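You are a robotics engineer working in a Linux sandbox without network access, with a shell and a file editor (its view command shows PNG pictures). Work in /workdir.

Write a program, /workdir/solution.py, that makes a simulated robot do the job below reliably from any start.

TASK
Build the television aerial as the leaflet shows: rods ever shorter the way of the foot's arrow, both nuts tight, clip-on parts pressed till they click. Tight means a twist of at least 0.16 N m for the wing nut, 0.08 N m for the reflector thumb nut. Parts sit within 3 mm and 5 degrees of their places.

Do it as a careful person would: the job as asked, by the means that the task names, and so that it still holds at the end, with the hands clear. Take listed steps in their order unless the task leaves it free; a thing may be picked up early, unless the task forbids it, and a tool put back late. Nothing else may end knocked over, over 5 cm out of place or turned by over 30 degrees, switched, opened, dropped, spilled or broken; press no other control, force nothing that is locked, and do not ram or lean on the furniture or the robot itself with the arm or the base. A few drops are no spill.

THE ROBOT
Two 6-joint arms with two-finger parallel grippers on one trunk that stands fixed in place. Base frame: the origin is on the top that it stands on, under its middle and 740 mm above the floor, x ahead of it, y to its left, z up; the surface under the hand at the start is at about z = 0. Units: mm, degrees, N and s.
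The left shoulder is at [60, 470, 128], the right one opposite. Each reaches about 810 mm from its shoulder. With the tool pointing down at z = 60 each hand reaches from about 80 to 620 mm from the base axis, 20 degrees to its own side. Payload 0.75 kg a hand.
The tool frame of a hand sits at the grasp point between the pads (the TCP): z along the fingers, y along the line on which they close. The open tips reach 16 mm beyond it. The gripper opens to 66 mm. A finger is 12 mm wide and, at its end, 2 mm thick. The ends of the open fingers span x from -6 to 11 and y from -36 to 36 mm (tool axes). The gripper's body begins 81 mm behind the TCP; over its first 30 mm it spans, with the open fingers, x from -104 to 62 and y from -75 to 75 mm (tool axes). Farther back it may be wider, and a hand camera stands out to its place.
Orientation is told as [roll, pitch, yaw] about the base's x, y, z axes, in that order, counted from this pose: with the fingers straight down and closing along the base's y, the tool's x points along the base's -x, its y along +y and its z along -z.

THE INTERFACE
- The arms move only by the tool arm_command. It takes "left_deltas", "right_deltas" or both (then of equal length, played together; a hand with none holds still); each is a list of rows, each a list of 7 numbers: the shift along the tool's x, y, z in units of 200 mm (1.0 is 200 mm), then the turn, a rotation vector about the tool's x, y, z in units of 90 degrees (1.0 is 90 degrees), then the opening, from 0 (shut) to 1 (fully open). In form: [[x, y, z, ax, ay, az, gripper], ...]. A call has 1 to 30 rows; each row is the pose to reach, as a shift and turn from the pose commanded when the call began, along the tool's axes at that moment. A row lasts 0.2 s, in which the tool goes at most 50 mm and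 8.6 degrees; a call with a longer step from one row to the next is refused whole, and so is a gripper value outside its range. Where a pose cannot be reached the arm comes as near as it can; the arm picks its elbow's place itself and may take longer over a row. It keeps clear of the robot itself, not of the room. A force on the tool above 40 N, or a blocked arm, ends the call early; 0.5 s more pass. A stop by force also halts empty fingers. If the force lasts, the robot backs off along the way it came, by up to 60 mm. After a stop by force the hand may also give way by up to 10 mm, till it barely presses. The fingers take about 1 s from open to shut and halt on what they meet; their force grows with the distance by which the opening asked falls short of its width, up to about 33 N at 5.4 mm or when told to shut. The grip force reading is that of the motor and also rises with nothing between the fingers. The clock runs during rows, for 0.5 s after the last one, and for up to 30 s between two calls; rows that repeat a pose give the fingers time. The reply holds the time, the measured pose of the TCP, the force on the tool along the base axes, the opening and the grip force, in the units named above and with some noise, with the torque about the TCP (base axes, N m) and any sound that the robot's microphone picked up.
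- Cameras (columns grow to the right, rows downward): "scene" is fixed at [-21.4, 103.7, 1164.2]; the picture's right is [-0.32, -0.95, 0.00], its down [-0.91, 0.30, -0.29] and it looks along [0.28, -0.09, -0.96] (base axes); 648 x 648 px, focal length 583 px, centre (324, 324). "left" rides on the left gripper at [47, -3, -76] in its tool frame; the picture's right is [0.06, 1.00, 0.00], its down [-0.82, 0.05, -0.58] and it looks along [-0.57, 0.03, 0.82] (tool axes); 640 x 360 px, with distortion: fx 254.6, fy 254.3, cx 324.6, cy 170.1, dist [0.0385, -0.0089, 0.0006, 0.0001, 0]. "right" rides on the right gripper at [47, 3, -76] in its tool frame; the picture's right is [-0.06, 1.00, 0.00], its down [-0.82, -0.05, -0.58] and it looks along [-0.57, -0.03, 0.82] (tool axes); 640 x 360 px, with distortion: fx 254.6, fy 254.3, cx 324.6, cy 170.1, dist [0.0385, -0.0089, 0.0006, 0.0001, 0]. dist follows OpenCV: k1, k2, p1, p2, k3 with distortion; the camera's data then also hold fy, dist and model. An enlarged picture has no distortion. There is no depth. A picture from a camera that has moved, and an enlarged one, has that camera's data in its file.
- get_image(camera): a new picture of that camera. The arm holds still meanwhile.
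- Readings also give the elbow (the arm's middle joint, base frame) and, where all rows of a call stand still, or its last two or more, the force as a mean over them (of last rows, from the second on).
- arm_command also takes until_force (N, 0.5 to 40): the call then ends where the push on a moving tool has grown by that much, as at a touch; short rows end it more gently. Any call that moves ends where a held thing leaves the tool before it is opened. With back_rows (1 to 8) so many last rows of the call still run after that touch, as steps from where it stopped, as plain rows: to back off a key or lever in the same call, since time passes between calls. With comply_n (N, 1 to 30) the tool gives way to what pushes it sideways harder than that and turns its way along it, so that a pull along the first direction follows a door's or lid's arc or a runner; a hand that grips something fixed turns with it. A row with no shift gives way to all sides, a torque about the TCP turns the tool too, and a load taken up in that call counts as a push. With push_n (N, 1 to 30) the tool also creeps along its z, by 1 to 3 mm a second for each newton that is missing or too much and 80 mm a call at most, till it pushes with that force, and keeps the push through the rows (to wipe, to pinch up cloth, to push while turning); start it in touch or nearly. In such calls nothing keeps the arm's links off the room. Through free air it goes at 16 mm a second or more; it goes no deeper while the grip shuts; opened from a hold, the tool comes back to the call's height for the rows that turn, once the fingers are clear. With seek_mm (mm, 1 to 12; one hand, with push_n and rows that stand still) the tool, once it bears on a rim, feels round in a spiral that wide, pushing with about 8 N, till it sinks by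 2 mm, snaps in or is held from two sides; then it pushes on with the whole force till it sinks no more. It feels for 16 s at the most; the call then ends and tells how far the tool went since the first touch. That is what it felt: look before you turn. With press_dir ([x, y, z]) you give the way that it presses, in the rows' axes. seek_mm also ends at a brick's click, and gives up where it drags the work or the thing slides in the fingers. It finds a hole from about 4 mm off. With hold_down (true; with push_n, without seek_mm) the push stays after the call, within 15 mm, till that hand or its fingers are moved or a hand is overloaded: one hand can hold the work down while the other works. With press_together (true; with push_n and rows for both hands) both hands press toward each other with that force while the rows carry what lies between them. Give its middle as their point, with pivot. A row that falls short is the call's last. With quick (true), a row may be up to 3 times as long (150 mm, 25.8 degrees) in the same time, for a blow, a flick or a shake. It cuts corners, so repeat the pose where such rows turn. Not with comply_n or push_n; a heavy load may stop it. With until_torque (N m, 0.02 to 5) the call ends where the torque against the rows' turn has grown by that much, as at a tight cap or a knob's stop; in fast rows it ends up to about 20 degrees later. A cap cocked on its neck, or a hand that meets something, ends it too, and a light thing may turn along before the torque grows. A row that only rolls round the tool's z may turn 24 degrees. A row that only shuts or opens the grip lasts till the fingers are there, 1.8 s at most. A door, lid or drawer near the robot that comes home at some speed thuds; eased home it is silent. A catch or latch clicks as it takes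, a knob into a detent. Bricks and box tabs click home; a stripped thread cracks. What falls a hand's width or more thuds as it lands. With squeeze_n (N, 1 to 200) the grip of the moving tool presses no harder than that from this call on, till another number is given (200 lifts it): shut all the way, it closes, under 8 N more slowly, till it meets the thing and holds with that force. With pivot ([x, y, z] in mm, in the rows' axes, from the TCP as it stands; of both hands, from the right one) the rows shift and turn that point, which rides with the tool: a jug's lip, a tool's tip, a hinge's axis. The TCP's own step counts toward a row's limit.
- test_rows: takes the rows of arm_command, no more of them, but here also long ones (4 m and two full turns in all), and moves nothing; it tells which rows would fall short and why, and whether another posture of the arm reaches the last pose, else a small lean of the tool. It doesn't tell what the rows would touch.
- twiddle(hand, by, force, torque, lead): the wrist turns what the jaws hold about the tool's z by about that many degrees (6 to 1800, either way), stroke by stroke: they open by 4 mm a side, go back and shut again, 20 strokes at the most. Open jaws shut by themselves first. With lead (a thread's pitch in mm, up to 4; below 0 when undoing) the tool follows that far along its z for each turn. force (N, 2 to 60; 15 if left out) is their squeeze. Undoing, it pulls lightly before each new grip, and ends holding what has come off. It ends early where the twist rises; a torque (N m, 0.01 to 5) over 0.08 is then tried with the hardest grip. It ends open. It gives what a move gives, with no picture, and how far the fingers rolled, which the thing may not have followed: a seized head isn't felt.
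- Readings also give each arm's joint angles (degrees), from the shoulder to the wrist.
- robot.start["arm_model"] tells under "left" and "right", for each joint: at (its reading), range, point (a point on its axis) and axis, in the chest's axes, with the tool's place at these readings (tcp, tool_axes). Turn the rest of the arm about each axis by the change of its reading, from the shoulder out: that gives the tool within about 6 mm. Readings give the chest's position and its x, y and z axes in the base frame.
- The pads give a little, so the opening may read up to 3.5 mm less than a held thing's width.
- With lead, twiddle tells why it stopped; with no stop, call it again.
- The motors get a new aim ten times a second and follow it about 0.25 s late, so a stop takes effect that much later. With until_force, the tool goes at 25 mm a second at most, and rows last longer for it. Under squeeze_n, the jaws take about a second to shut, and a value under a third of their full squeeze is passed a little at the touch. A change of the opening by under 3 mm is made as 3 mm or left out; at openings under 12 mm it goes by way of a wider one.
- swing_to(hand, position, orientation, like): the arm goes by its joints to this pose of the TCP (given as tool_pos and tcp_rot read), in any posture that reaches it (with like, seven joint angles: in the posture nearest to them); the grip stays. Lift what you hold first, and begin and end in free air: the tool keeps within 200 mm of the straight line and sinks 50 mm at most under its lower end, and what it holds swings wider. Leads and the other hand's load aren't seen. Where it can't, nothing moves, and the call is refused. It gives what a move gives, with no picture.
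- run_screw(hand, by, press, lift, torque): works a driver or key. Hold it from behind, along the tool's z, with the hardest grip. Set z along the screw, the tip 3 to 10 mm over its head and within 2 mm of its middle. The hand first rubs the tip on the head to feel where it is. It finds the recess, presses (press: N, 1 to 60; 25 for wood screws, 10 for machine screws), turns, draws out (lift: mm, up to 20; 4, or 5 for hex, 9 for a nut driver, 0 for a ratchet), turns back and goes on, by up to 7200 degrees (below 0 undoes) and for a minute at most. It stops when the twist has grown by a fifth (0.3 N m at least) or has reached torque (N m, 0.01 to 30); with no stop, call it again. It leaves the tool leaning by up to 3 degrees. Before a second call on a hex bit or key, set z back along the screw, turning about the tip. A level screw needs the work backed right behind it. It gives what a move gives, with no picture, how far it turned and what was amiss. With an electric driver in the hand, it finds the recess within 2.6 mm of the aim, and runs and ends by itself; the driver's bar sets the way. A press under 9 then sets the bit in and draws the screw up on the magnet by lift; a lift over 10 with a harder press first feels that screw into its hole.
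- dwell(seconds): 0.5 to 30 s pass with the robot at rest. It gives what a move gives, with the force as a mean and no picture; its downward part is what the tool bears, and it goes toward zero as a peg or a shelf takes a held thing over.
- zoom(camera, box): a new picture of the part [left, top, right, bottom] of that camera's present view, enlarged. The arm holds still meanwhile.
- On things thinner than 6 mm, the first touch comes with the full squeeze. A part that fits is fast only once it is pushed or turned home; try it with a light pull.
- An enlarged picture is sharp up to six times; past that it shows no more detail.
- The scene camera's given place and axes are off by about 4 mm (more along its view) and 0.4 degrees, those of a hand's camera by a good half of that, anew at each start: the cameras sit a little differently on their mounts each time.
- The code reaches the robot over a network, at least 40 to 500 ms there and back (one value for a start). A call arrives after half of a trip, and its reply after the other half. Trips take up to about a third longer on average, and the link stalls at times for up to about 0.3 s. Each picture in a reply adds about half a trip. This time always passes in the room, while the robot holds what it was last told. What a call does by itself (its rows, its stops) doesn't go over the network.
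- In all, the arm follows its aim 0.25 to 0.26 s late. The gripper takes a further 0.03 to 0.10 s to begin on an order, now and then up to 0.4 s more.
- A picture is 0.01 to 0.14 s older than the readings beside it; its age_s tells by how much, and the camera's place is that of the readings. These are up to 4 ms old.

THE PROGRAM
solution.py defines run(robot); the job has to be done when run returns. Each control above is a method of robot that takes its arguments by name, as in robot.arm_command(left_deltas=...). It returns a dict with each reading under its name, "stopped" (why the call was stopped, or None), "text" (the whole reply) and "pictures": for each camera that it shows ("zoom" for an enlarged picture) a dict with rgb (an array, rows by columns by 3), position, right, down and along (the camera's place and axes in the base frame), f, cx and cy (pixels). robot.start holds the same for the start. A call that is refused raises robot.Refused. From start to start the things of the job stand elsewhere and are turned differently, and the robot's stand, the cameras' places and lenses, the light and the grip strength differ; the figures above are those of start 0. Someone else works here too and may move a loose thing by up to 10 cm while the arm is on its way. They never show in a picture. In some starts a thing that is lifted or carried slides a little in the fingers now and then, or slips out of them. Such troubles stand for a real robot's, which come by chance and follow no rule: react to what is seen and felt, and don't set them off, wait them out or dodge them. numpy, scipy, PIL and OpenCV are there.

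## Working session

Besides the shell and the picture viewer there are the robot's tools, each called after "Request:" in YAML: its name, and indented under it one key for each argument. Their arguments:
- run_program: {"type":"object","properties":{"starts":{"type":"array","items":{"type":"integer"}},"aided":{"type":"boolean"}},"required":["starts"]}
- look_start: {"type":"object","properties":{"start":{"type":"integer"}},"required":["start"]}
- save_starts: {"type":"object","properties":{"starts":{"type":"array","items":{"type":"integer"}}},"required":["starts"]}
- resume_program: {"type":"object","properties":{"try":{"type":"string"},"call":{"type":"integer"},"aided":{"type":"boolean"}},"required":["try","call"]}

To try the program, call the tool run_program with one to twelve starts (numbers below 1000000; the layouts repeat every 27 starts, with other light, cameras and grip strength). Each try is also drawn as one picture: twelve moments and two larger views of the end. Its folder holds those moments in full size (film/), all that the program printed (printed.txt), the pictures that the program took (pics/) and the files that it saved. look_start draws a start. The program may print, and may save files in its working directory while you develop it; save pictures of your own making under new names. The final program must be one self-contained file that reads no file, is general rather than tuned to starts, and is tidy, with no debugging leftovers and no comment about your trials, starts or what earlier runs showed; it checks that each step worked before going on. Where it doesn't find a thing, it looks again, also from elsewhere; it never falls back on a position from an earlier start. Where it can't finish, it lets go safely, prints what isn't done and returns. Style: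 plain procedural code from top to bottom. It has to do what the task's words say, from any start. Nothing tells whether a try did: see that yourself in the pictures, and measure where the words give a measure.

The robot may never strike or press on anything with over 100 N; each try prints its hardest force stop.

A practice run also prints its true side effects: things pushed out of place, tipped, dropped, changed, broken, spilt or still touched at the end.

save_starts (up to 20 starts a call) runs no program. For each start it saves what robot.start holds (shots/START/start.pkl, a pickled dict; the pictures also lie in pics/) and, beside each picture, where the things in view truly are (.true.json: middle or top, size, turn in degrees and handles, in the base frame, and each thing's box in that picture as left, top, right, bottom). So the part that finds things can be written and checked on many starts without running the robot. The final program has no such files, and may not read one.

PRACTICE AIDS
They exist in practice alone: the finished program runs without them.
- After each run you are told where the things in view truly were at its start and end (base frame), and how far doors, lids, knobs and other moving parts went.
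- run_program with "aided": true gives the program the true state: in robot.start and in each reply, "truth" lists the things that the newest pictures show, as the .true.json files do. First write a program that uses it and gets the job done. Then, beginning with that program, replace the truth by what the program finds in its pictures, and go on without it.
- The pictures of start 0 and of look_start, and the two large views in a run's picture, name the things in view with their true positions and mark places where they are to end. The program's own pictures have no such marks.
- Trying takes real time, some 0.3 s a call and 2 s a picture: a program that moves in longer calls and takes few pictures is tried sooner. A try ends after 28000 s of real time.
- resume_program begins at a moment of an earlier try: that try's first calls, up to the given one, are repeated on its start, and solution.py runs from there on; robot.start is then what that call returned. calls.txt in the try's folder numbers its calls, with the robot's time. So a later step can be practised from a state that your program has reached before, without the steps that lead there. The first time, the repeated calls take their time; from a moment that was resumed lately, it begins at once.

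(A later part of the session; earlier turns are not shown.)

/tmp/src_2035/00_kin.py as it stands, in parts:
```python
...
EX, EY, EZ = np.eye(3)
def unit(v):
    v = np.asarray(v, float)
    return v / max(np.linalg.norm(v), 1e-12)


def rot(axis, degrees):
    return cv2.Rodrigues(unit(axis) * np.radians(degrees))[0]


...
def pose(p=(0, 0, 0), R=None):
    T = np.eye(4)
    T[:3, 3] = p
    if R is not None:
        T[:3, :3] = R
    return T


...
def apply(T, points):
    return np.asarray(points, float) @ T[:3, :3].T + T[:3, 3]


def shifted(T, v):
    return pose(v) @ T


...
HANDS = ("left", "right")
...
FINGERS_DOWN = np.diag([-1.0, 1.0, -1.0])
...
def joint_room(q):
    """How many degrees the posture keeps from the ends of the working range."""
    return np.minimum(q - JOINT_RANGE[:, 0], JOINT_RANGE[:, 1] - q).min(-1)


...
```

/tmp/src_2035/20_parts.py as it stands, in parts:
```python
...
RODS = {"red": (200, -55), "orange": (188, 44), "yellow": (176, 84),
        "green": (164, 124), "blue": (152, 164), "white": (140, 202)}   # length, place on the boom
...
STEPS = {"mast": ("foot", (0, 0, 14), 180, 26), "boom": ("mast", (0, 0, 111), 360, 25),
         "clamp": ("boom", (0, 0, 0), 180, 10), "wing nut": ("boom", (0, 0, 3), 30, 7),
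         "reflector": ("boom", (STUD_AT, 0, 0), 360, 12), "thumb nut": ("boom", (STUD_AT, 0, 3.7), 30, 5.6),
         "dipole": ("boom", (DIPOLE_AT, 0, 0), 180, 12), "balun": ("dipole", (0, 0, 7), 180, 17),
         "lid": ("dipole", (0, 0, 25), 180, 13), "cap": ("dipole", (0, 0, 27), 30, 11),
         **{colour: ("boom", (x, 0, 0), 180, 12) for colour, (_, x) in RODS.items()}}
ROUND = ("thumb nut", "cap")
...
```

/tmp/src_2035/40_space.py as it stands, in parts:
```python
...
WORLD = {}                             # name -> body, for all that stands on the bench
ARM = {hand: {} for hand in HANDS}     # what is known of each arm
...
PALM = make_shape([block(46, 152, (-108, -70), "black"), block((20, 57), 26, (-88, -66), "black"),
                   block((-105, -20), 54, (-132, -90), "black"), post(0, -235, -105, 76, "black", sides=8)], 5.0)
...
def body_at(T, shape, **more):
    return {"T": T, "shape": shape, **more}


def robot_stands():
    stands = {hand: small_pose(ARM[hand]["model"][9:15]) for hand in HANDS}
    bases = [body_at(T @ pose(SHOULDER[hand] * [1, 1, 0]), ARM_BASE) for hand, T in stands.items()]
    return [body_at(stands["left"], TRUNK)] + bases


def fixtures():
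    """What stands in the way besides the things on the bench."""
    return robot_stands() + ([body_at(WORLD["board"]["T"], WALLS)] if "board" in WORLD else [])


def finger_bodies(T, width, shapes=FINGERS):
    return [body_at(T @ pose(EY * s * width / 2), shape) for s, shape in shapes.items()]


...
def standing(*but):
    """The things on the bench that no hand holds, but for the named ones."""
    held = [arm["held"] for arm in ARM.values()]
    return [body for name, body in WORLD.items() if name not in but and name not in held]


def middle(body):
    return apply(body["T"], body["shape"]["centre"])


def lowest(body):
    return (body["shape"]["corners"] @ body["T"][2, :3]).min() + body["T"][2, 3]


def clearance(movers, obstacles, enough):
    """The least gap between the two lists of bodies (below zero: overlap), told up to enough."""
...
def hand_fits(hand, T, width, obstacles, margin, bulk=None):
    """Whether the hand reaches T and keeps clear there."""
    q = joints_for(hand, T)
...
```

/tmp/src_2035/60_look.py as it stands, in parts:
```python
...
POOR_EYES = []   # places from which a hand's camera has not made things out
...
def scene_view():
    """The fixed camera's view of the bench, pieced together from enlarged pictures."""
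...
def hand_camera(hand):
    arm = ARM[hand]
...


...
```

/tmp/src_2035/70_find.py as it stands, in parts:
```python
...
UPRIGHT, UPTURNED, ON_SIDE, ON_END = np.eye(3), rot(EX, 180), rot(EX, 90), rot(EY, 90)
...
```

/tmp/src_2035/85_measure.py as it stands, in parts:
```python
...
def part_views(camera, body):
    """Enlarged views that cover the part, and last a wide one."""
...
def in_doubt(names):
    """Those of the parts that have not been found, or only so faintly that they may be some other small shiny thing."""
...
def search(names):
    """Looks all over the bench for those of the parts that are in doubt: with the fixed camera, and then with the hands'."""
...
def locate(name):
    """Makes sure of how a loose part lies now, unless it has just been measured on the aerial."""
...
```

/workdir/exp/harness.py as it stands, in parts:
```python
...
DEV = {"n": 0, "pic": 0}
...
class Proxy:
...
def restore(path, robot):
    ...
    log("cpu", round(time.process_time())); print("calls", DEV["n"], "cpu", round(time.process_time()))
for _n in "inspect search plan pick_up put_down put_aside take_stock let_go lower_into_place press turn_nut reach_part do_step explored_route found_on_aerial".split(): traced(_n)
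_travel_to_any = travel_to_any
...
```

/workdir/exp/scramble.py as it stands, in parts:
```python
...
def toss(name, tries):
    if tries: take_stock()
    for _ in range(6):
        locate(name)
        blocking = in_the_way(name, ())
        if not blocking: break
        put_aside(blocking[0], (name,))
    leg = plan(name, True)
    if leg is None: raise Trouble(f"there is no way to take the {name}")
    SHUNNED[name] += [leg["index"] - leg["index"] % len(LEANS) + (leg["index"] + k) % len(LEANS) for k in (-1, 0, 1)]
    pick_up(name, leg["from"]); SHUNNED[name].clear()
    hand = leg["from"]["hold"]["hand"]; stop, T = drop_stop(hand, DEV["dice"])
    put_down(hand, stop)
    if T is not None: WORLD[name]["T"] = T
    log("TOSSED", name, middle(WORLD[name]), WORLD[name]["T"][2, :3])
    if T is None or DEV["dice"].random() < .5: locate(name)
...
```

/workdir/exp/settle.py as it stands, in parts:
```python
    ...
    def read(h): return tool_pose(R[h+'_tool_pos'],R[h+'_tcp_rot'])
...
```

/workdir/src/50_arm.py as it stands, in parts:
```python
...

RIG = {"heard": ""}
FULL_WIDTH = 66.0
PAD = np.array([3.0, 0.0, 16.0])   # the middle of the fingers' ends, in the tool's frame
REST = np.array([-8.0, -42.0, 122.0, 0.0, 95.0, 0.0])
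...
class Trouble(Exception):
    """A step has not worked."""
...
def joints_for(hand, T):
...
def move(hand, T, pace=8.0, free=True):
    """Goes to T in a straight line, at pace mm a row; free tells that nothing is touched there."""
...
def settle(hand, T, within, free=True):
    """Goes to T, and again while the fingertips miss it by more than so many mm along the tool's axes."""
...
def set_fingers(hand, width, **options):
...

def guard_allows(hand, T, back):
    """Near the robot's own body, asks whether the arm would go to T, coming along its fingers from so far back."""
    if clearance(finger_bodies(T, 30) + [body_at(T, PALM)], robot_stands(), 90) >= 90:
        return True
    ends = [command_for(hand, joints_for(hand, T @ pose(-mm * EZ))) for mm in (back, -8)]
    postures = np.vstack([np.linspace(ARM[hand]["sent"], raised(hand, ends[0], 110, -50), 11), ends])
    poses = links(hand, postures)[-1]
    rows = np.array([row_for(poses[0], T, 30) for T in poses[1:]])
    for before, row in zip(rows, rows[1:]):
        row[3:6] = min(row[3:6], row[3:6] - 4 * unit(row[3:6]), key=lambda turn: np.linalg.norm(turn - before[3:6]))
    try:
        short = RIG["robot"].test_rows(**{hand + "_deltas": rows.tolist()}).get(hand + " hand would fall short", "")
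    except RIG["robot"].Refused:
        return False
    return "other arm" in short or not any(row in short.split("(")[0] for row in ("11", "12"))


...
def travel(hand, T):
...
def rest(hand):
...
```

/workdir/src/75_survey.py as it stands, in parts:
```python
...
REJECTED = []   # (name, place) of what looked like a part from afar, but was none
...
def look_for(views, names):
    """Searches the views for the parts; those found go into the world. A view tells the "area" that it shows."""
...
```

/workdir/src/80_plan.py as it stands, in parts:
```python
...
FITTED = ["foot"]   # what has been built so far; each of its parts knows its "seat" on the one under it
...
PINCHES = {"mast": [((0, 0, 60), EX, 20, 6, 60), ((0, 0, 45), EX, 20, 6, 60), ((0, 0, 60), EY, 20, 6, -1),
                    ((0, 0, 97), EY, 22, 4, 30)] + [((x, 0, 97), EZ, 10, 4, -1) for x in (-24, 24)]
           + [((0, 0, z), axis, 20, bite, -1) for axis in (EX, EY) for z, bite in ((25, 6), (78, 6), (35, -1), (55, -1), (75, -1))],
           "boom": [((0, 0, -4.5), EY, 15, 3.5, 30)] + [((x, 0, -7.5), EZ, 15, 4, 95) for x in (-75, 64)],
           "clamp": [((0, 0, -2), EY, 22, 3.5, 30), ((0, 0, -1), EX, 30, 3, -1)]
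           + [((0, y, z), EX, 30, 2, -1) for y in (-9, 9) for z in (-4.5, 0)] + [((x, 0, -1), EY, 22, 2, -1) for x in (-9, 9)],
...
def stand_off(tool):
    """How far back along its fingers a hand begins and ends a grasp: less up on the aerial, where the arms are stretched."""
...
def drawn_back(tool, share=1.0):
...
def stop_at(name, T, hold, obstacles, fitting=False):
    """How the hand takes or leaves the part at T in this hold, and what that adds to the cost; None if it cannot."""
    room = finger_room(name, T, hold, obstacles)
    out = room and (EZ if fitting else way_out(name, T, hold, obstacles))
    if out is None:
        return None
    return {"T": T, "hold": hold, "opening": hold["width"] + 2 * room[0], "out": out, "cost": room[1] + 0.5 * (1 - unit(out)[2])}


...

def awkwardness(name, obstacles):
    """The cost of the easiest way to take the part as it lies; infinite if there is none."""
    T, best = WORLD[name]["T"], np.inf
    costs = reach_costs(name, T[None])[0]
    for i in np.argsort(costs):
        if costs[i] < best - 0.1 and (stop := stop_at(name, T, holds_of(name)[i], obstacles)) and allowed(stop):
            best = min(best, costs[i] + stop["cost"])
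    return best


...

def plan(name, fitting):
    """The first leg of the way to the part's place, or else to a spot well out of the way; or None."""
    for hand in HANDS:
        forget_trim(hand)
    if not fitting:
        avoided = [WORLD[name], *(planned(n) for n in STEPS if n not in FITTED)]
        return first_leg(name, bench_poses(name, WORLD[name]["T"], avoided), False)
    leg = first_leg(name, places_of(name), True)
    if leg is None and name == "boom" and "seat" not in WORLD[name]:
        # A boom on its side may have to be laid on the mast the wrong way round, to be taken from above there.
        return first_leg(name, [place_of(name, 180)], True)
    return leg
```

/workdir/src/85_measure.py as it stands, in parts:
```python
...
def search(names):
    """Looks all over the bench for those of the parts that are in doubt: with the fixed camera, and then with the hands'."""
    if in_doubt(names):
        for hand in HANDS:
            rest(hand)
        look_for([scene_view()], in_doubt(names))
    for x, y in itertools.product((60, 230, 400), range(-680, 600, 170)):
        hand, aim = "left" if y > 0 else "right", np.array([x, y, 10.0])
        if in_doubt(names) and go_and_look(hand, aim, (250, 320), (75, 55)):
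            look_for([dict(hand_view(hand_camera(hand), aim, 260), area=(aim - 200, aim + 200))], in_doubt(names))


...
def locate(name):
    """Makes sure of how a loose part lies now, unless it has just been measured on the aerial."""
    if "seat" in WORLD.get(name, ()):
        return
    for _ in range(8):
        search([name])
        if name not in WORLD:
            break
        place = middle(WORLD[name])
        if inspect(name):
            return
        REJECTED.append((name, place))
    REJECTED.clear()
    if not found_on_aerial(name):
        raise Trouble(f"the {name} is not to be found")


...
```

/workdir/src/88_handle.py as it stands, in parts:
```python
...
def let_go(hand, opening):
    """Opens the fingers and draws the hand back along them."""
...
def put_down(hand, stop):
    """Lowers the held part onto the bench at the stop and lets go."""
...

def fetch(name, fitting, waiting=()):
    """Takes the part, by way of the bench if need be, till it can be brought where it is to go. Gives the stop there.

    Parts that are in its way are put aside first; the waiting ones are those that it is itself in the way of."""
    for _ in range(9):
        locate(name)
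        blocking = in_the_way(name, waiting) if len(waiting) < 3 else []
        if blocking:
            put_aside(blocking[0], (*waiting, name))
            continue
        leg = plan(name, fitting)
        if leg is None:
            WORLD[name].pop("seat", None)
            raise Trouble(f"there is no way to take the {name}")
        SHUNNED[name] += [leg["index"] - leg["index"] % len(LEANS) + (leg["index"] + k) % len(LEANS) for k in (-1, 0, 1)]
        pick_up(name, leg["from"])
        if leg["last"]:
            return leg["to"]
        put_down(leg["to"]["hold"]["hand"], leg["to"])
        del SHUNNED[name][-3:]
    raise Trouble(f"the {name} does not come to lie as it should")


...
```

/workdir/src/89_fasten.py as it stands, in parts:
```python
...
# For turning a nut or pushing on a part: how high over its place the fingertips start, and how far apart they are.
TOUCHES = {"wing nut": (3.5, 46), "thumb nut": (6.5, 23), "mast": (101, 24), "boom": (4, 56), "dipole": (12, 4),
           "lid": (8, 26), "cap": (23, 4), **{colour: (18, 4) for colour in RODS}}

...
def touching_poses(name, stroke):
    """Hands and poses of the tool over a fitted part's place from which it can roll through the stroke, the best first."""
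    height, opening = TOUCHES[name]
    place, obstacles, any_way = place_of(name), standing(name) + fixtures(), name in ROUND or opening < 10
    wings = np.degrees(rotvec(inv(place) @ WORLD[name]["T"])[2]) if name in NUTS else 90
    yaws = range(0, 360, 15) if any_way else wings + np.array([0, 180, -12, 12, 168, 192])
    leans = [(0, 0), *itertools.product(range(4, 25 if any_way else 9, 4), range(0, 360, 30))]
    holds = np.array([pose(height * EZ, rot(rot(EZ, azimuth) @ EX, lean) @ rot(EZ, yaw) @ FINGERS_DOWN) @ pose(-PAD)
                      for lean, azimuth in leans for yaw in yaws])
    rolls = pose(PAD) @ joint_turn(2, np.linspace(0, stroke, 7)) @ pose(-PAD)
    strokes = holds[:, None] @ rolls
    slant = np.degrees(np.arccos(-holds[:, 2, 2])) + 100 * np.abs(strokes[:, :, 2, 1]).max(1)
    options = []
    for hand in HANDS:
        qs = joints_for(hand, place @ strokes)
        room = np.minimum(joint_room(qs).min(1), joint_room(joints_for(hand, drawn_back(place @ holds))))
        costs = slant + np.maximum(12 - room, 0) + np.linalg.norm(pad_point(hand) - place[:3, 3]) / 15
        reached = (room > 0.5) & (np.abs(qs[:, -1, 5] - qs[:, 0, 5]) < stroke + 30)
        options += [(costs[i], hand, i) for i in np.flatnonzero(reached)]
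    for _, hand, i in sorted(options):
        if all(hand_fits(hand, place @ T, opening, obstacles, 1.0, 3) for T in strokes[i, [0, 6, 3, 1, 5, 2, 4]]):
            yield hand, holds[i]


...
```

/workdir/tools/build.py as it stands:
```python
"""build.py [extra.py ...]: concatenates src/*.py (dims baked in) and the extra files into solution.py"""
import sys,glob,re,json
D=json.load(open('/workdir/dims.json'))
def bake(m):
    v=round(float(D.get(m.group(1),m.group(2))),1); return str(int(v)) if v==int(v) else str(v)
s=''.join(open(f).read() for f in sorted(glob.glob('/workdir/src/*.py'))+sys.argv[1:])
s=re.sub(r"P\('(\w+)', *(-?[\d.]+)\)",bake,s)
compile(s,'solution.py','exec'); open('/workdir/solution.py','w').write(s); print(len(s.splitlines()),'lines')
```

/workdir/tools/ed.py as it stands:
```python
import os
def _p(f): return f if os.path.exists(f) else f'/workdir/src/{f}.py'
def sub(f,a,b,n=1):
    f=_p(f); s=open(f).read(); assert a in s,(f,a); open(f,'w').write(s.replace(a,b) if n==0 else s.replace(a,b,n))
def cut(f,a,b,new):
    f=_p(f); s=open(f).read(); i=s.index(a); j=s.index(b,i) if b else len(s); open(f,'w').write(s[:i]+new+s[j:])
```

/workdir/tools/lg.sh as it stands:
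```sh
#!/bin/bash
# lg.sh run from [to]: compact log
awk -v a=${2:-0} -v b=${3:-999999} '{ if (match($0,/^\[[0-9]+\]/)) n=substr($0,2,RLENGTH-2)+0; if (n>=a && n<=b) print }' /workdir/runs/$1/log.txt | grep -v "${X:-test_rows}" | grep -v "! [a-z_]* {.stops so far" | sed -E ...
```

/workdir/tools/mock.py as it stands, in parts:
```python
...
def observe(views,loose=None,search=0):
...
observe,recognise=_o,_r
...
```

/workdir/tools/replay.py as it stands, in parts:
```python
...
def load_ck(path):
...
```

```bash
cd /workdir; cat tools/mock.py; cat tools/mk.sh
```

```text
"""mock.py N[:seed] ...: kinematic run of the whole job on a surveyed world (seed: scatter some parts)"""
import sys, os, glob, json, pickle, time
os.environ["OMP_NUM_THREADS"]="1"
DIMS=json.load(open('/workdir/dims.json'))
def P(n,v): return DIMS.get(n,v)
os.makedirs('/tmp/mock',exist_ok=True); os.chdir('/tmp/mock')
for f in sorted(glob.glob('/workdir/src/*.py')): exec(compile(open(f).read(),f,'exec'))
class Fake:
    Refused=KeyError
    def __init__(s): s.start=pickle.load(open('/workdir/shots/1/start.pkl','rb'))
HITS={}
def play(hand, commands, **o):
    a=ARM[hand]; who=sys._getframe(2).f_code.co_name; DEV['n']+=1+len(commands)//30
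    if who in('follow','swivel'):
        qs=sys._getframe(2).f_locals['postures']; path=[a['q']]
        for q in qs: path+=list(joint_line(hand,path[-1],q,12))
        top=[f.name for f in __import__('traceback').extract_stack()]
        for q in path[1::1 if who=='follow' else 3]:
            mine=arm_at(hand,q); things={n:b for n,b in WORLD.items() if n!=a['held']}
            things.update({f'fix{i}':b for i,b in enumerate(fixtures()) if b['shape'] is not ARM_BASE}); things.update({f'other{i}':b for i,b in enumerate(others_arm(hand))})
            close=a['among'] and ('turn_nut' in top or 'lower_into_place' in top or 'put_down' in top or 'pick_up' in top or 'press_home' in top)
            if clearance(mine[:5] if close else mine,list(things.values()),0)<-1.5:
                for n,b in things.items():
                    c=clearance(mine[:5] if close else mine,[b],0)
                    if c<-1.7 and not('turn_nut' in top and 'nut' in n) and not('press_home' in top and n==FITTED[-1]):
                        k=(hand,a['held'],n,[t for t in top if t in('pick_up','put_down','let_go','station','face','turn_nut','lower_into_place','watch','rest','press_home')][-1:][0]); HITS[k]=min(HITS.get(k,0),round(float(c),1))
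        a['q']=a['goal']
    a['sent']=commands[-1]
    a['width']=a['opening'] or (14 if 'turn_nut' in [f.name for f in __import__('traceback').extract_stack()] else a['hold']['width']-1.5)
    update_pose(hand)
    if who=='press' and 'snap' not in RIG['heard']: RIG['heard']+='snap'
    if who=='swivel': a['torque']=-a['T'][:3,2]*(0.5 if seat_height(FITTED[-1])<0.01 and a['opening']==0 else 0)
def observe(views,loose=None,search=0):
    for b in WORLD.values(): b.update(matched=1,seen=0,support=1)
    return 1
def hand_view(camera,aim=None,size=None): DEV['n']+=1; return dict(camera=camera)
def recognise(views,name,look,spots,known,also=()): return dict(score=1,T=also[0],colour=1,shown=1,support=1)
def best_twin(views,body,known): return body['T']
def guard_allows(hand,T,back):
    m=finger_bodies(T,30)+[body_at(T,PALM)]; s=robot_stands(); return clearance(m,s[:1],15)>=15 and clearance(m,s[1:],29)>=29
def regain_command(hand): ARM[hand]['known']=True
def take_stock():
    for h in HANDS: rest(h)
def best_start(name,views,starts,mm,degrees): WORLD[name]['T']=WORLD[STEPS[name][0]]['T']@WORLD[name]['seat']
def survey():
    for h in HANDS: ARM[h].update(q=REST.copy(),goal=REST.copy(),sent=command_for(h,REST)); update_pose(h)
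_o,_r=observe,recognise
exec(compile(open('/workdir/exp/harness.py').read(),'harness','exec'))
observe,recognise=_o,_r
def checkpoint(l): pass
def keep(x): pass
SCENE["T"]=np.eye(4)
def offset(name,turn): return _offset(name,turn)
settle=_settle
def scatter(seed):
    dice=np.random.default_rng(seed); by=WORLD['board']['T'][1,3]
    for name in dice.choice(list(STEPS),4,replace=False):
        rests=[r for r,_ in LOOKS[name][2]]; 
        for _ in range(300):
            R=rot(EZ,dice.uniform(0,360))@(rests[0] if dice.random()<.6 or name=='reflector' else rests[dice.integers(len(rests))])
            at=np.array([dice.uniform(130,490),dice.uniform(-480,480)+by-30,0]) if dice.random()<.5 else middle(WORLD[name])+dice.uniform(-100,100,3)*[1,1,0]
            T=pose(at-R@SHAPES[name]['centre'],R); T[2,3]+=support_height(at[None])[0]-lowest(body_at(T,SHAPES[name]))
            if clearance([body_at(shifted(T,.8*EZ),SHAPES[name])],standing(name)+fixtures(),1)>0 and clearance([body_at(T,SHAPES[name])],standing(name,'board','tray')+fixtures(),3)>2.9 and at[0]<505:
                WORLD[name]['T']=T; log('scattered',name,middle(WORLD[name]),R[2]); break
exec(open('/workdir/exp/gen.py').read())
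def synth(n,seed):
    dice=np.random.default_rng(seed); B=WORLD['board']['T']
    for k in STEPS: WORLD.pop(k,None)
    order=['boom','reflector','dipole',*RODS,'mast','lid','balun','cap','clamp','wing nut','thumb nut']
    stay=[k for k in order[:9] if dice.random()<{'boom':.4,'reflector':.5,'dipole':.85}.get(k,.72)]
    for k in stay:
        c=np.median([T[:3,3] for T in POOL[k]],0); WORLD[k]=body_at(B@min(POOL[k],key=lambda T:np.linalg.norm(T[:3,3]-c)),SHAPES[k])
    for k in order:
        for i in range(3000*(k not in stay)):
            T=rough_pose(k,dice,None,35+i/10)
            if acceptable(k,T) and acceptable(k,T:=settled(k,T)):
                WORLD[k]=body_at(T,SHAPES[k]); log('placed',k,middle(WORLD[k]),T[2,:3]); break
def load_world(n):
    WORLD.clear(); FITTED[:]=['foot']; HITS.clear(); connect(Fake())
    for v in SHUNNED.values(): v.clear()
    cks=sorted(f for f in glob.glob('/workdir/runs/0*/ck_survey.pkl') if int(f.split('start')[1].split('/')[0])%27==n and int(f.split('/')[-2][:3])>=22)
    if cks:
        d=pickle.load(open(cks[-1],'rb')); W={k:v['T'] for k,v in d['world'].items()}; A={h:{k:d['arm'][h][k] for k in('model','mount')} for h in HANDS}
    else: W,A,_,_=pickle.load(open(f'/workdir/worlds/world{n}.pkl','rb'))
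    for k,T in W.items(): WORLD[k]=body_at(T,SHAPES[k])
    for h in HANDS: ARM[h].update(A[h])
    for k in STEPS:
        if k in WORLD and k in ('cap','thumb nut','wing nut','clamp','lid','balun'): WORLD[k]['T']=laid_down(WORLD[k]['T'],SHAPES[k],middle(WORLD[k])+EZ)
if __name__=='__main__':
  for arg in sys.argv[1:]:
    n,*seed=map(int,arg.split(':')); LOG=open(f'log{arg}.txt','w',buffering=1); DEV.clear(); DEV.update(n=0,most=3); t=time.time()
    print('---',arg,flush=True); load_world(n)
    if seed and seed[0]>=100: synth(n,seed[0])
    elif seed and seed[0]: scatter(seed[0])
    elif seed: WORLD['boom']['T']=WORLD['boom']['T']@pose(-7.5*EZ,rot(EX,180))@pose(7.5*EZ)
    try:
        survey(); WORLD['foot']['group']='aerial'; build()
        for h in HANDS: rest(h)
    except KeyboardInterrupt: print('given up after',FITTED[-1])
    text=open(f'log{arg}.txt').read()
    print(f"calls {DEV['n']} cpu {time.time()-t:.0f} picks {text.count('> pick_up')} aside {[l.split()[3] for l in text.splitlines() if '> put_aside' in l]} nowhere {[l.split()[2] for l in text.splitlines() if 'NOWHERE' in l]} explored {text.count('< explored_route [')} hits {HITS}",flush=True)
#!/bin/bash
# mk.sh args...: mock runs on two cores
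cd /workdir; rm -f /tmp/mock/out_*; printf '%s\n' "$@" | xargs -P 2 -I{} sh -c 'python tools/mock.py {} > /tmp/mock/out_{} 2>&1'; for a in "$@"; do cut -c1-330 /tmp/mock/out_$a; done
```

View /workdir/runs/057_start301/o0608.jpg

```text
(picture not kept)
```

```bash
cd /workdir; sed -n 1,126p src/20_parts.py
```

```text
# ---------------------------------------------------------------- the kit (mm; x: the way of the arrow, z: up)

RODS = {"red": (200, -55), "orange": (188, 44), "yellow": (176, 84),
        "green": (164, 124), "blue": (152, 164), "white": (140, 202)}   # length, place on the boom
STUD_AT, DIPOLE_AT = -170, -120


def channel(x, width, leg, web, colour):
    """An upturned U that straddles the boom; z = 0 is where it lies on the boom."""
    inner, outer, chamfer = 7.75, width / 2, 1.7
    side = [(inner, 0), (outer, 0), (outer, -leg), (inner + chamfer, -leg), (inner, chamfer - leg)]
    return [block(x, width, (0, web), colour)] + mirrored(lambda s: [prism([(s * y, z) for y, z in side], 0, *span(x), colour)])


def walls(x, y, wall, z, colour):
    return mirrored(lambda s: [block(sorted((s * x / 2, s * (x / 2 - wall))), y, z, colour),
                               block(x - 2 * wall, sorted((s * y / 2, s * (y / 2 - wall))), z, colour)])


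def bore(low, high, diameter):
    return [hole(0, high, diameter), hole(0, low, diameter, -1)]


def rod_pieces(colour):
    half = RODS[colour][0] / 2
    return channel(14, 21.9, 12, 12.8, colour) + [tube((0, -half, 8.7), (0, half, 8.7), 5.4, "metal", sides=12)]


def foot_pieces():
    top, arrow = 11.7, [(50, -4), (80, -4), (80, -11), (100, 0), (80, 11), (80, 4), (50, 4)]
    socket = mirrored(lambda s: [block(sorted((s * 11.45, s * 15.3)), 26.2, (top, 40), "black"),
                                 block(26.2, sorted((s * 11.45, s * 15.3)), (top, 40), "black")])
    return [block(240, 110, (0, top), "dark"), mark([(x, y, top) for x, y in arrow], EZ)] + socket


def mast_pieces():
    bolt = [post(0, 96, 119, 5, "metal", sides=12), post(0, 119, 121, 4, "metal", sides=12)]
    cheeks = mirrored(lambda s: [block(64, sorted((s * 7.75, s * 11)), (96, 102), "black")])
    return [block(20, 20, (0, 92), "metal"), block(64, 22, (92, 96), "black")] + bolt + cheeks


def boom_pieces():
    pegs = [post(x, 0, 2, 3.6, "metal", sides=10) for x in [DIPOLE_AT] + [x for _, x in RODS.values()]]
    return [block(420, 15, (-15, 0), "metal"), *bore(-15, 0, 5.5), post(STUD_AT, 0, 9.3, 4, "metal", sides=10)] + pegs


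def clamp_pieces():
    return channel(30, 22, 8, 3, "metal") + bore(0, 3, 5.5)


def wing_nut_pieces():
    wing = [(6, 1.5), (17, 8.3), (18, 16), (11, 17), (5, 9)]
    wings = mirrored(lambda s: [prism([(s * x, z) for x, z in wing], 1, *span(3), "metal")])
    return [post(0, 0, 9, 13.8, "metal"), *bore(0, 9, 5.6)] + wings


def reflector_pieces():
    bars = [tube((-34, -125, z), (-34, 125, z), 5.6, "metal", sides=12) for z in (14, 47, 80)]
    return channel((-40, 10), 22, 12, 3.7, "black") + [block((-40, -28), 14.6, (3.7, 88.5), "black"), hole(0, 3.7, 4.4)] + bars


def thumb_nut_pieces():
    return [post(0, 0, 4, 11, "brass"), post(0, 4, 14, 16.1, "brass"), *bore(0, 14, 4.5)]


def dipole_pieces():
    bend = [(11 * np.cos(a), 102 + 11 * np.sin(a)) for a in np.radians([0, 45, 90, 135, 180])]
    path = [(11, 22)] + bend + [(-11, 22)]
    loop = mirrored(lambda s: [tube((p[0], s * p[1], 11.5), (q[0], s * q[1], 11.5), 5.2, "metal", sides=10, caps=False)
                               for p, q in zip(path, path[1:])])
    box = [block(38, 44, (3.5, 7), "black")] + walls(38, 44, 3, (7, 24), "black")
    return channel(30, 22, 12, 3.5, "black") + box + loop


def balun_pieces():
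    hexagon = [(6.5 * np.cos(a), 6.5 * np.sin(a)) for a in np.radians(np.arange(6) * 60)]
    socket = [prism(hexagon, 2, 1.8, 11.5, "mixed"), post(0, 11.5, 26.6, 9.4, "brass"), post(0, 26.6, 31, 9.4, "brass", end=4.2)]
    coils = mirrored(lambda s: [block(11.7, sorted((s * 10, s * 15.8)), (1.8, 5.5), "mixed")])
    return [block(31.2, 37.1, (0, 1.8), "board")] + socket + coils


def lid_pieces():
    return [block(43.1, 49.1, (0, 2.4), "grey"), *bore(0, 2.4, 10.3)] + walls(43.1, 49.1, 2, (-7.4, 0), "grey")


def cap_pieces():
    return [post(0, 0, 14.9, 16, "red"), post(0, 14.9, 17, 16, "red", end=11.6), hole(0, 0, 10, -1)]


def board_pieces():
    """The board that the kit comes on, with its holder for the mast and its rests for the rods, dipole and reflector."""
    x, y = -255.3, -115.2
    holder = mirrored(lambda s: [block(sorted((x + s * 11, x + s * 16.4)), (y - 9, y + 9), (8, 20), "wood"),
                                 block((x - 9, x + 9), sorted((y + s * 11, y + s * 16.4)), (8, 20), "wood")])
    rests = [block(along, (at - 7, at + 7), (8, 20), "wood")
             for along, at in (((240, 445), 45), ((-338, -302), 20), ((-423, -367), 20))]
    return [block(899.4, 339.4, (0, 8), "mat")] + holder + rests


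def tray_pieces():
    return [block(170, 340, (0, 8), "mat")]


def leaflet_pieces():
    """The card on its stand; it faces -y."""
    return [prism([(0, 6), (153, 260), (153, 0), (0, 0)], 0, -210, 210, "white")]


PIECES = {"board": board_pieces, "tray": tray_pieces, "leaflet": leaflet_pieces, "foot": foot_pieces, "mast": mast_pieces,
          "boom": boom_pieces, "clamp": clamp_pieces, "wing nut": wing_nut_pieces, "reflector": reflector_pieces,
          "thumb nut": thumb_nut_pieces, "dipole": dipole_pieces, "balun": balun_pieces, "lid": lid_pieces, "cap": cap_pieces}
SHAPES = {name: make_shape(pieces(), 2.0 if name in ("board", "tray", "leaflet") else 0.7) for name, pieces in PIECES.items()}
SHAPES.update({colour: make_shape(rod_pieces(colour)) for colour in RODS})

# The leaflet's steps in order. For each part: what it goes on, its place there, the turn after which it fits again,
# and how far over its place it first meets what it goes on.
STEPS = {"mast": ("foot", (0, 0, 14), 180, 26), "boom": ("mast", (0, 0, 111), 360, 25),
         "clamp": ("boom", (0, 0, 0), 180, 10), "wing nut": ("boom", (0, 0, 3), 30, 7),
         "reflector": ("boom", (STUD_AT, 0, 0), 360, 12), "thumb nut": ("boom", (STUD_AT, 0, 3.7), 30, 5.6),
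         "dipole": ("boom", (DIPOLE_AT, 0, 0), 180, 12), "balun": ("dipole", (0, 0, 7), 180, 17),
         "lid": ("dipole", (0, 0, 25), 180, 13), "cap": ("dipole", (0, 0, 27), 30, 11),
         **{colour: ("boom", (x, 0, 0), 180, 12) for colour, (_, x) in RODS.items()}}
ROUND = ("thumb nut", "cap")
SOFT = {"cap": 4}   # parts that give in a grip, and how hard they may be squeezed
```

```bash
cd /workdir; grep -n "awkwardness" src/*.py exp/*.py tools/*.py | grep -v "^exp/x" | cut -c1-170; grep -n "FINGERS_DOWN" src/*.py | cut -c1-160; python - <<'E'
import sys; sys.path.insert(0,'tools')
from ed import *
sub('80_plan','''def awkwardness(name, obstacles):
    """The cost of the easiest way to take the part as it lies; infinite if there is none."""
    T, best = WORLD[name]["T"], np.inf
''','''def awkwardness(name, obstacles, shift=0 * EZ):
    """The cost of the easiest way to take the part as it lies, or so much aside of that; infinite if there is none."""
    T, best = shifted(WORLD[name]["T"], shift), np.inf
''')
sub('80_plan','''def plan(name, fitting):''','''def leaning(leans, yaws):
    """Poses of the tool with its fingertips at the origin, pointing down or leaning by these angles to every side."""
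    tilts = [UPRIGHT] + [rot(rot(EZ, azimuth) @ EX, lean) for lean in leans for azimuth in range(0, 360, 30)]
    return np.array([pose(R=tilt @ rot(EZ, yaw) @ FINGERS_DOWN) @ pose(-PAD) for tilt in tilts for yaw in yaws])


def ways_aside(name, obstacles):
    """Shifts along the bench that take a part to where it can be taken, the best first."""
    body, options = WORLD[name], []
    for mm, angle in itertools.product((25, 50), range(0, 360, 30)):
        shift = mm * rot(EZ, angle) @ EX
        path = [body_at(shifted(body["T"], t * shift + 1.5 * EZ), body["shape"]) for t in np.linspace(0.1, 1, 6)]
        if clearance(path, obstacles, 0) >= 0:
            options.append((awkwardness(name, obstacles, shift) + mm / 50, shift))
    return [shift for cost, shift in sorted(options, key=lambda option: option[0]) if np.isfinite(cost)]


def shoving_pose(name, shift, obstacles):
    """A hand, and a pose in which its shut fingertips stand behind or on the part to shove it by the shift; or None."""
    body, turns = WORLD[name], leaning((15, 30, 45), range(0, 360, 45))
    points = sorted({pinch[0] for pinch in PINCHES[name]}, key=lambda point: np.linalg.norm(point - body["shape"]["centre"]))
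    for back, point, hand in itertools.product((20, 14, 8, 4, 0), points[::1 + len(points) // 3], HANDS):
        tip = apply(body["T"], np.array(point)) - back * unit(shift)
        tools = pose([*tip[:2], lowest(body) + 3]) @ turns
        for tool in tools[(joint_room(joints_for(hand, tools)) > 3) & (np.abs(tools[:, 2, 1]) < 0.4)]:
            while (apart := clearance(finger_bodies(tool, SHUT), [body], 7)) < 0.5:
                tool = shifted(tool, max(0.5, -apart) * EZ)
            way = [drawn_back(tool), *(shifted(tool, t * shift) for t in (0, 0.3, 0.6, 1))]
            if (apart < 7 and all(hand_fits(hand, T, SHUT, obstacles, 1.5) for T in way)
                    and guard_allows(hand, tool, stand_off(tool))):
                return hand, tool
    return None


def plan(name, fitting):''')
sub('88_handle','''def fetch(name, fitting, waiting=()):''','''def shove(name):
    """Shoves a part that lies where it cannot be taken out into the open."""
    body, obstacles = WORLD[name], standing(name) + fixtures()
    body.pop("seat", None)
    ways = ways_aside(name, obstacles)[:6] if lowest(body) < 25 else []
    for shift in sorted(ways, key=lambda way: sum(unit(way) @ unit(old) > 0.9 for old in body.get("shoved", []))):
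        if found := shoving_pose(name, shift, obstacles):
            break
    else:
        raise Trouble(f"there is no way to take the {name}")
    (hand, tool), before = found, middle(body)
    body.setdefault("shoved", []).append(shift)
    set_fingers(hand, 23)
    travel(hand, drawn_back(tool))
    observe(part_views(hand_camera(hand), body), name, search=4)
    if body["support"] < 0.5 or np.linalg.norm(middle(body) - before) > 6:
        raise Trouble(f"the {name} does not lie as it did")
    tool, ARM[hand]["among"] = shifted(tool, middle(body) - before), SHUT
    set_fingers(hand, SHUT)
    settle(hand, tool @ pose(-10 * EZ), (1.5, 1.5, 3))
    for end in (-3.5 * EZ, shift - 3.5 * EZ):
        move(hand, shifted(tool, end), 2.0, free=False)
    let_go(hand, SHUT)
    body["T"] = shifted(body["T"], 0.8 * shift)


def fetch(name, fitting, waiting=()):''')
sub('88_handle','''        if leg is None:
            WORLD[name].pop("seat", None)
            raise Trouble(f"there is no way to take the {name}")
''','''        if leg is None:
            shove(name)
            continue
''')
sub('50_arm','FULL_WIDTH = 66.0\n','FULL_WIDTH, SHUT = 66.0, 4.0   # the opening of the fingers at its widest, and for pushing\n')
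sub('89_fasten','''"dipole": (12, 4),
           "lid": (8, 26), "cap": (23, 4), **{colour: (18, 4) for colour in RODS}}''','''"dipole": (12, SHUT),
           "lid": (8, 26), "cap": (23, SHUT), **{colour: (18, SHUT) for colour in RODS}}''')
sub('89_fasten','''    leans = [(0, 0), *itertools.product(range(4, 25 if any_way else 9, 4), range(0, 360, 30))]
    holds = np.array([pose(height * EZ, rot(rot(EZ, azimuth) @ EX, lean) @ rot(EZ, yaw) @ FINGERS_DOWN) @ pose(-PAD)
                      for lean, azimuth in leans for yaw in yaws])
''','''    holds = pose(height * EZ) @ leaning(range(4, 25 if any_way else 9, 4), yaws)
''')
sub('89_fasten','name in ROUND or opening < 10','name in ROUND or opening == SHUT')
sub('80_plan','''    return {"T": T, "hold": hold, "opening": hold["width"] + 2 * room[0], "out": out, "cost": room[1] + 0.5 * (1 - unit(out)[2])}''',
'''    near_robot = 45 - from_robot(T @ hold["T"], 45)
    return {"T": T, "hold": hold, "opening": hold["width"] + 2 * room[0], "out": out,
            "cost": room[1] + 0.5 * (1 - unit(out)[2]) + 0.05 * near_robot}''')
sub('50_arm','''def guard_allows(hand, T, back):''','''def from_robot(T, enough):
    """How far a hand at T is from the trunk and the arms' bases, told up to enough."""
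    return clearance(finger_bodies(T, 30) + [body_at(T, PALM)], robot_stands(), enough)


def guard_allows(hand, T, back):''')
sub('50_arm','''    if clearance(finger_bodies(T, 30) + [body_at(T, PALM)], robot_stands(), 90) >= 90:''','''    if from_robot(T, 90) >= 90:''')
sub('85_measure','''    for x, y in itertools.product((60, 230, 400), range(-680, 600, 170)):
        hand, aim = "left" if y > 0 else "right", np.array([x, y, 10.0])
''','''    aside = min(25 * len(POOR_EYES + REJECTED), 70) * rot(EZ, 137.5 * RIG["searches"]) @ EX
    for x, y in itertools.product((60, 230, 400), range(-680, 600, 170)):
        hand, aim = "left" if y > 0 else "right", np.array([x, y, 10.0]) + aside
''') if 0 else None
E
sed -n '/^def pose/,/^def inv/p' src/00_kin.py; grep -n "def shifted" -A4 src/00_kin.py
```

```text
src/80_plan.py:149:def awkwardness(name, obstacles):
src/80_plan.py:167:    near, now = loose_near(WORLD[name], 70, name, *waiting), awkwardness(name, standing(name) + fixtures())
src/80_plan.py:168:    enough = max(awkwardness(name, standing(name, *near) + fixtures()) + 1, 2) if near and now > 2 else now
src/80_plan.py:173:        near = fewer if awkwardness(name, standing(name, *fewer) + fixtures()) <= enough else near
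src/80_plan.py:174:    return sorted(near, key=lambda other: awkwardness(other, standing(other) + fixtures()))
src/80_plan.py:181:        then = awkwardness(other, lasting + [planned(name)])
src/80_plan.py:182:        if then > 1.5 and then > awkwardness(other, lasting) + 0.3:
src/00_kin.py:80:FINGERS_DOWN = np.diag([-1.0, 1.0, -1.0])
src/00_kin.py:128:    return pose(position, Rotation.from_euler("xyz", angles, degrees=True).as_matrix() @ FINGERS_DOWN)
src/00_kin.py:132:    return Rotation.from_matrix(T[:3, :3] @ FINGERS_DOWN).as_euler("xyz", degrees=True)
src/89_fasten.py:62:    holds = np.array([pose(height * EZ, rot(rot(EZ, azimuth) @ EX, lean) @ rot(EZ, yaw) @ FINGERS_DOWN) @ pose(-PAD)
def pose(p=(0, 0, 0), R=None):
    T = np.eye(4)
    T[:3, 3] = p
    if R is not None:
        T[:3, :3] = R
    return T


def inv(T):
50:def shifted(T, v):
51-    return pose(v) @ T
52-
53-
54-def frame(p, y, z):
```

```bash
cd /workdir; python - <<'E'
import sys; sys.path.insert(0,'tools')
from ed import *
sub('85_measure','''    if in_doubt(names):
        for hand in HANDS:
            rest(hand)
        look_for([scene_view()], in_doubt(names))
    for x, y in itertools.product((60, 230, 400), range(-680, 600, 170)):
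        hand, aim = "left" if y > 0 else "right", np.array([x, y, 10.0])
''','''    if not in_doubt(names):
        return
    for hand in HANDS:
        rest(hand)
    look_for([scene_view()], in_doubt(names))
    aside = min(30 * RIG["searches"], 60) * rot(EZ, 137.5 * RIG["searches"]) @ EX   # each time from other places
    RIG["searches"] += 1
    for x, y in itertools.product((60, 230, 400), range(-680, 600, 170)):
        hand, aim = "left" if y > 0 else "right", aside + (x, y, 10)
''')
sub('85_measure','for _ in range(8):\n        search([name])','for _ in range(12):\n        search([name])')
sub('50_arm','RIG = {"heard": ""}','RIG = {"heard": "", "searches": 0}')
s=open('exp/harness.py').read()
s=s.replace('"inspect search plan pick_up','"inspect search plan shove shoving_pose pick_up')
open('exp/harness.py','w').write(s)
s=open('tools/mock.py').read()
s=s.replace("or 'press_home' in top)\n","or 'press_home' in top or 'shove' in top)\n").replace("and not('press_home' in top and n==FITTED[-1]):","and not('press_home' in top and n==FITTED[-1]) and not('shove' in top and n in STEPS):")
s=s.replace("'rest','press_home')]","'rest','press_home','shove')]").replace("""picks {text.count('> pick_up')}""","""picks {text.count('> pick_up')} shoves {[l.split()[3] for l in text.splitlines() if '> shove ' in l]}""")
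s=s.replace("a['width']=a['opening'] or","a['width']=a['opening'] or")
open('tools/mock.py','w').write(s)
E
cat > /tmp/s1.py <<'E'
import sys; sys.path.insert(0,'/workdir/tools')
from why import *
load_ck('/workdir/runs/057_start301/ck_fail1.pkl')
name='cap'; obs=standing(name)+fixtures(); t=time.time()
ways=ways_aside(name,obs); print(np.round(ways),time.time()-t)
for w in ways[:4]:
    t=time.time(); r=shoving_pose(name,w,obs); print(w, r and (r[0],apply(r[1],PAD)-middle(WORLD[name]),r[1][:3,2],r[1][:3,1]),time.time()-t)
E
python /tmp/s1.py
```

```text
[[13. 22.  0.]
 [ 0. 25.  0.]
 [25.  0.  0.]
 [25. 43.  0.]
 [ 0. 50.  0.]
 [22. 12.  0.]] 1.1534268856048584
[12.5  21.65  0.  ] ('left', array([ -7.  , -12.12,   6.97]), array([ 0.22, -0.13, -0.97]), array([ 0.68, -0.69,  0.25])) 1.2355220317840576
[ 0. 25.  0.] ('left', array([ 0. , -8. ,  9.9]), array([ 0.22, -0.13, -0.97]), array([0.97, 0.01, 0.22])) 2.214338541030884
[25.  0.  0.] ('left', array([-14.  ,   0.  ,   7.53]), array([ 0.22, -0.13, -0.97]), array([-0.01, -0.99,  0.13])) 1.4201877117156982
[25.  43.3  0. ] ('left', array([-4.  , -6.93,  9.19]), array([ 0.43,  0.25, -0.87]), array([-0.06,  0.97,  0.25])) 3.3162362575531006
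```

```bash
cd /workdir; sed -n '606,610p' runs/057_start301/calls.txt; grep -c refused runs/057_start301/log.txt; cat > exp/x3.py <<'E'
def run(robot):
    robot = Proxy(robot); restore("/workdir/runs/057_start301/ck_fail1.pkl", robot); DEV["most"] = 3
    stop = fetch("cap", False); put_down(stop["hold"]["hand"], stop); locate("cap"); print("cap at", middle(WORLD["cap"]))
    for h in HANDS: rest(h)
E
python tools/build.py exp/harness.py exp/x3.py; python /tmp/lint.py; (nohup tools/mk.sh $(for s in $(seq 200 235); do echo $((s%27)):$s; done) > /tmp/mk_200.txt 2>&1 &)
```

```text
606 1329.1 s arm_command
607 1329.5 s zoom
608 1330.1 s zoom
609 1337.2 s swing_to
610 1342.3 s arm_command
0
3002 lines
unused _
unused in observe {'grips', 'n'}
unused in run {'prepare', 'connect'}
no docstring: ['take_readings', 'connect', 'observe', 'attempt', 'brief', 'traced']
keys never read: {'balun', 'blue', 'lid', 'wood', 'clamp', 'red', 'dipole', 'press', 'grey', 'pic', 'white', 'yellow', 'mixed', 'orange', 'dark', 'reflector', 'black', 'green', 'brass', 'metal'}
```

Request:
resume_program:
  try: "057_start301"
  call: 608
  aided: true

```text
start 301: the program ran to its end; ended at 1531 s after 79 calls; force stops 0; side effects: none; picture: runs/058_start301/film.png
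truly, at the start (base frame, mm): aerial boom middle [180.0, -2.0, 20.0], turned 119.0 degrees; boom clamp middle [123.0, -227.0, 6.0], turned -91.0 degrees; reflector grid middle [473.0, 415.0, 58.0], turned 90.0 degrees; balun board middle [520.0, 350.0, 21.0], turned -138.0 degrees; aerial mast middle [142.0, 318.0, 15.0], turned -62.0 degrees; wing nut middle [183.0, -364.0, 15.0], turned -170.0 degrees; red aerial rod middle [385.0, -330.0, 21.0], turned -90.0 degrees; orange aerial rod middle [385.0, -225.0, 21.0], turned -90.0 degrees; yellow aerial rod middle [385.0, -400.0, 21.0], turned -90.0 degrees; green aerial rod middle [385.0, -295.0, 21.0], turned -90.0 degrees; blue aerial rod middle [385.0, -365.0, 21.0], turned -90.0 degrees; white aerial rod middle [252.0, -334.0, 15.0], turned 177.0 degrees; reflector thumb nut middle [174.0, -299.0, 15.0], turned 167.0 degrees; dipole loop middle [360.0, 350.0, 26.0], turned -90.0 degrees; grey dipole lid middle [391.0, 285.0, 13.0], turned 3.0 degrees; red dust cap middle [481.0, 298.0, 17.0], turned -57.0 degrees
truly, at the end (base frame, mm): aerial boom middle [187.0, 70.0, 20.0], turned 109.0 degrees; boom clamp middle [72.0, -233.0, 6.0], turned -46.0 degrees; reflector grid middle [425.0, 511.0, 50.0], turned 0.0 degrees; balun board middle [464.0, 308.0, 24.0], turned 2.0 degrees; aerial mast middle [217.0, 409.0, 19.0], turned 108.0 degrees; wing nut middle [219.0, -445.0, 6.0], turned 165.0 degrees; red aerial rod middle [385.0, -330.0, 21.0], turned -90.0 degrees; orange aerial rod middle [385.0, -225.0, 21.0], turned -90.0 degrees; yellow aerial rod middle [389.0, -438.0, 13.0], turned 74.0 degrees; green aerial rod middle [385.0, -295.0, 21.0], turned -90.0 degrees; blue aerial rod middle [385.0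, -365.0, 21.0], turned -90.0 degrees; white aerial rod middle [507.0, -194.0, 15.0], turned -6.0 degrees; reflector thumb nut middle [249.0, -326.0, 15.0], turned -170.0 degrees; dipole loop middle [360.0, 350.0, 26.0], turned -90.0 degrees; grey dipole lid middle [334.0, 286.0, 13.0], turned -168.0 degrees; red dust cap middle [470.0, 436.0, 15.0], turned 60.0 degrees
cap at [470.   434.9   15.99]
```

```bash
cd /workdir; W=220 tools/lg.sh 058_start301 600 700 | grep -v settle | head -50
```

```text
[608] > inspect cap
[610] observe Q0.87 left d[ 0.37 -0.63 -0.11]/0.2 cap:0.87x470 moved [-0.01 0.05 -0. ]/0.0
[610] recognise cap {'score': 1.25, 'support': 0.94, 'colour': 0.87, 'shown': 1.0} off [0.1 2.9]
[610] observe Q0.87 left d[-0. -0. -0.]/0.0 cap:0.87x470 moved [-0.03 -0.03 0.01]/2.9
[610] < inspect True
[610] > plan cap False
[610] > shove cap
[610] > shoving_pose cap [12.5 21.65 0. ] [23]
[610] < shoving_pose ('left', array([[ 0.7 , 0.68, 0.22, 509.11],
 [ 0.71, -0.69, -0.13, 274.95],
 [ 0.07, 0.25, -0.97, 30.23],
 [ 0. , 0. , 0. , 1. ]]))
[616] observe Q0.92 left d[ 0.97 -0.01 -1.14]/0.5 cap:0.92x432 moved [0.18 0.79 0.02]/0.7
[620] > let_go left 4.0
[621] > inspect cap
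[626] observe Q0.92 43/92 left d[-0.15 0.73 0.67]/0.1 cap:0.92x478 moved [-1.26 6.54 -0.01]/24.0
[626] recognise cap {'score': 1.26, 'support': 0.99, 'colour': 0.88, 'shown': 1.0} off [10. 24.]
[626] observe Q0.92 left d[-0.01 0.06 0.1 ]/0.0 cap:0.92x478 moved [-0.06 0.03 -0.01]/0.7
[626] < inspect True
[626] > put_aside reflector ('cap',)
[626] > inspect reflector
[632] observe Q0.90 left d[ 1.55 0.72 -0.83]/0.2 reflector:0.90x2000 moved [ 0.61 0.92 -0.35]/0.4
[632] recognise reflector {'score': 1.1, 'support': 0.85, 'colour': 0.84, 'shown': 0.83} off [1. 0.4]
[632] observe Q0.90 left d[ 0.01 0.03 -0.01]/0.0 reflector:0.90x2000 moved [0.1 0.18 0.15]/0.2
[632] < inspect True
[632] > plan reflector False
[632] < plan leg(left w12/24 at [474. 429. 20.] lean 0 up 1.0 out 40 q53 -> left w12/24 at [440. 510. 12.] lean 0 up 1.0 out 40 q51 last True)
[632] > pick_up reflector left w12/24 at [474. 429. 20.] lean 0 up 1.0 out 40 q53
[638] observe Q0.94 left d[ 0.62 -0.59 -1. ]/0.5 reflector:0.94x1795 moved [ 0.04 -1.07 -0.45]/0.6
[645] observe Q0.94 left d[-0.29 0.76 0.3 ]/0.3 reflector:0.94x695 
[645] grip [-0.26 0.17 0.48] [ 0.03 -0.12 -0.27] width 10.8
[645] > put_down left left w12/24 at [440. 510. 12.] lean 0 up 1.0 out 40 q51
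[648] > let_go left 24
[650] > inspect reflector
[657] observe Q0.86 left d[ 0.3 0.15 -0.4 ]/0.3 reflector:0.86x2000 moved [ 0.69 -0.26 0.28]/0.2
[657] recognise reflector {'score': 1.06, 'support': 0.8, 'colour': 0.77, 'shown': 1.0} off [0.8 0.3]
[657] observe Q0.85 left d[-0.02 -0.02 -0.02]/0.0 reflector:0.85x2000 moved [-0.21 -0.29 0.23]/0.2
[657] < inspect True
[657] > inspect cap
[661] observe Q0.90 left d[-0.08 0.22 -1.35]/0.4 cap:0.90x478 moved [-0.79 -0.34 -0.01]/0.3
[661] recognise cap {'score': 1.25, 'support': 0.97, 'colour': 0.87, 'shown': 1.0} off [0.9 1.1]
[661] observe Q0.90 left d[ 0.03 0.03 -0.02]/0.0 cap:0.90x478 moved [-0. 0.04 -0.01]/1.0
[661] < inspect True
[661] > plan cap False
[661] < plan leg(left w16/28 at [522. 315. 8.] lean 20 up -0.0 out 40 q25 -> left w16/28 at [477. 431. 16.] lean 20 up 0.0 out 40 q13 last True)
[661] > pick_up cap left w16/28 at [522. 315. 8.] lean 20 up -0.0 out 40 q25
[665] observe Q0.96 left d[-0.74 0.26 -0.46]/0.5 cap:0.96x440 moved [ 0.2 -0.13 0.01]/0.2
[672] observe Q0.70 70/70/70 left d[-0.42 0.97 1.86]/0.4 cap:0.70x260 
[672] grip [-1.07 0.13 1.72] [ 0.15 -0.45 0.4 ] width 13.3
[672] > put_down left left w16/28 at [477. 431. 16.] lean 20 up 0.0 out 40 q12
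```

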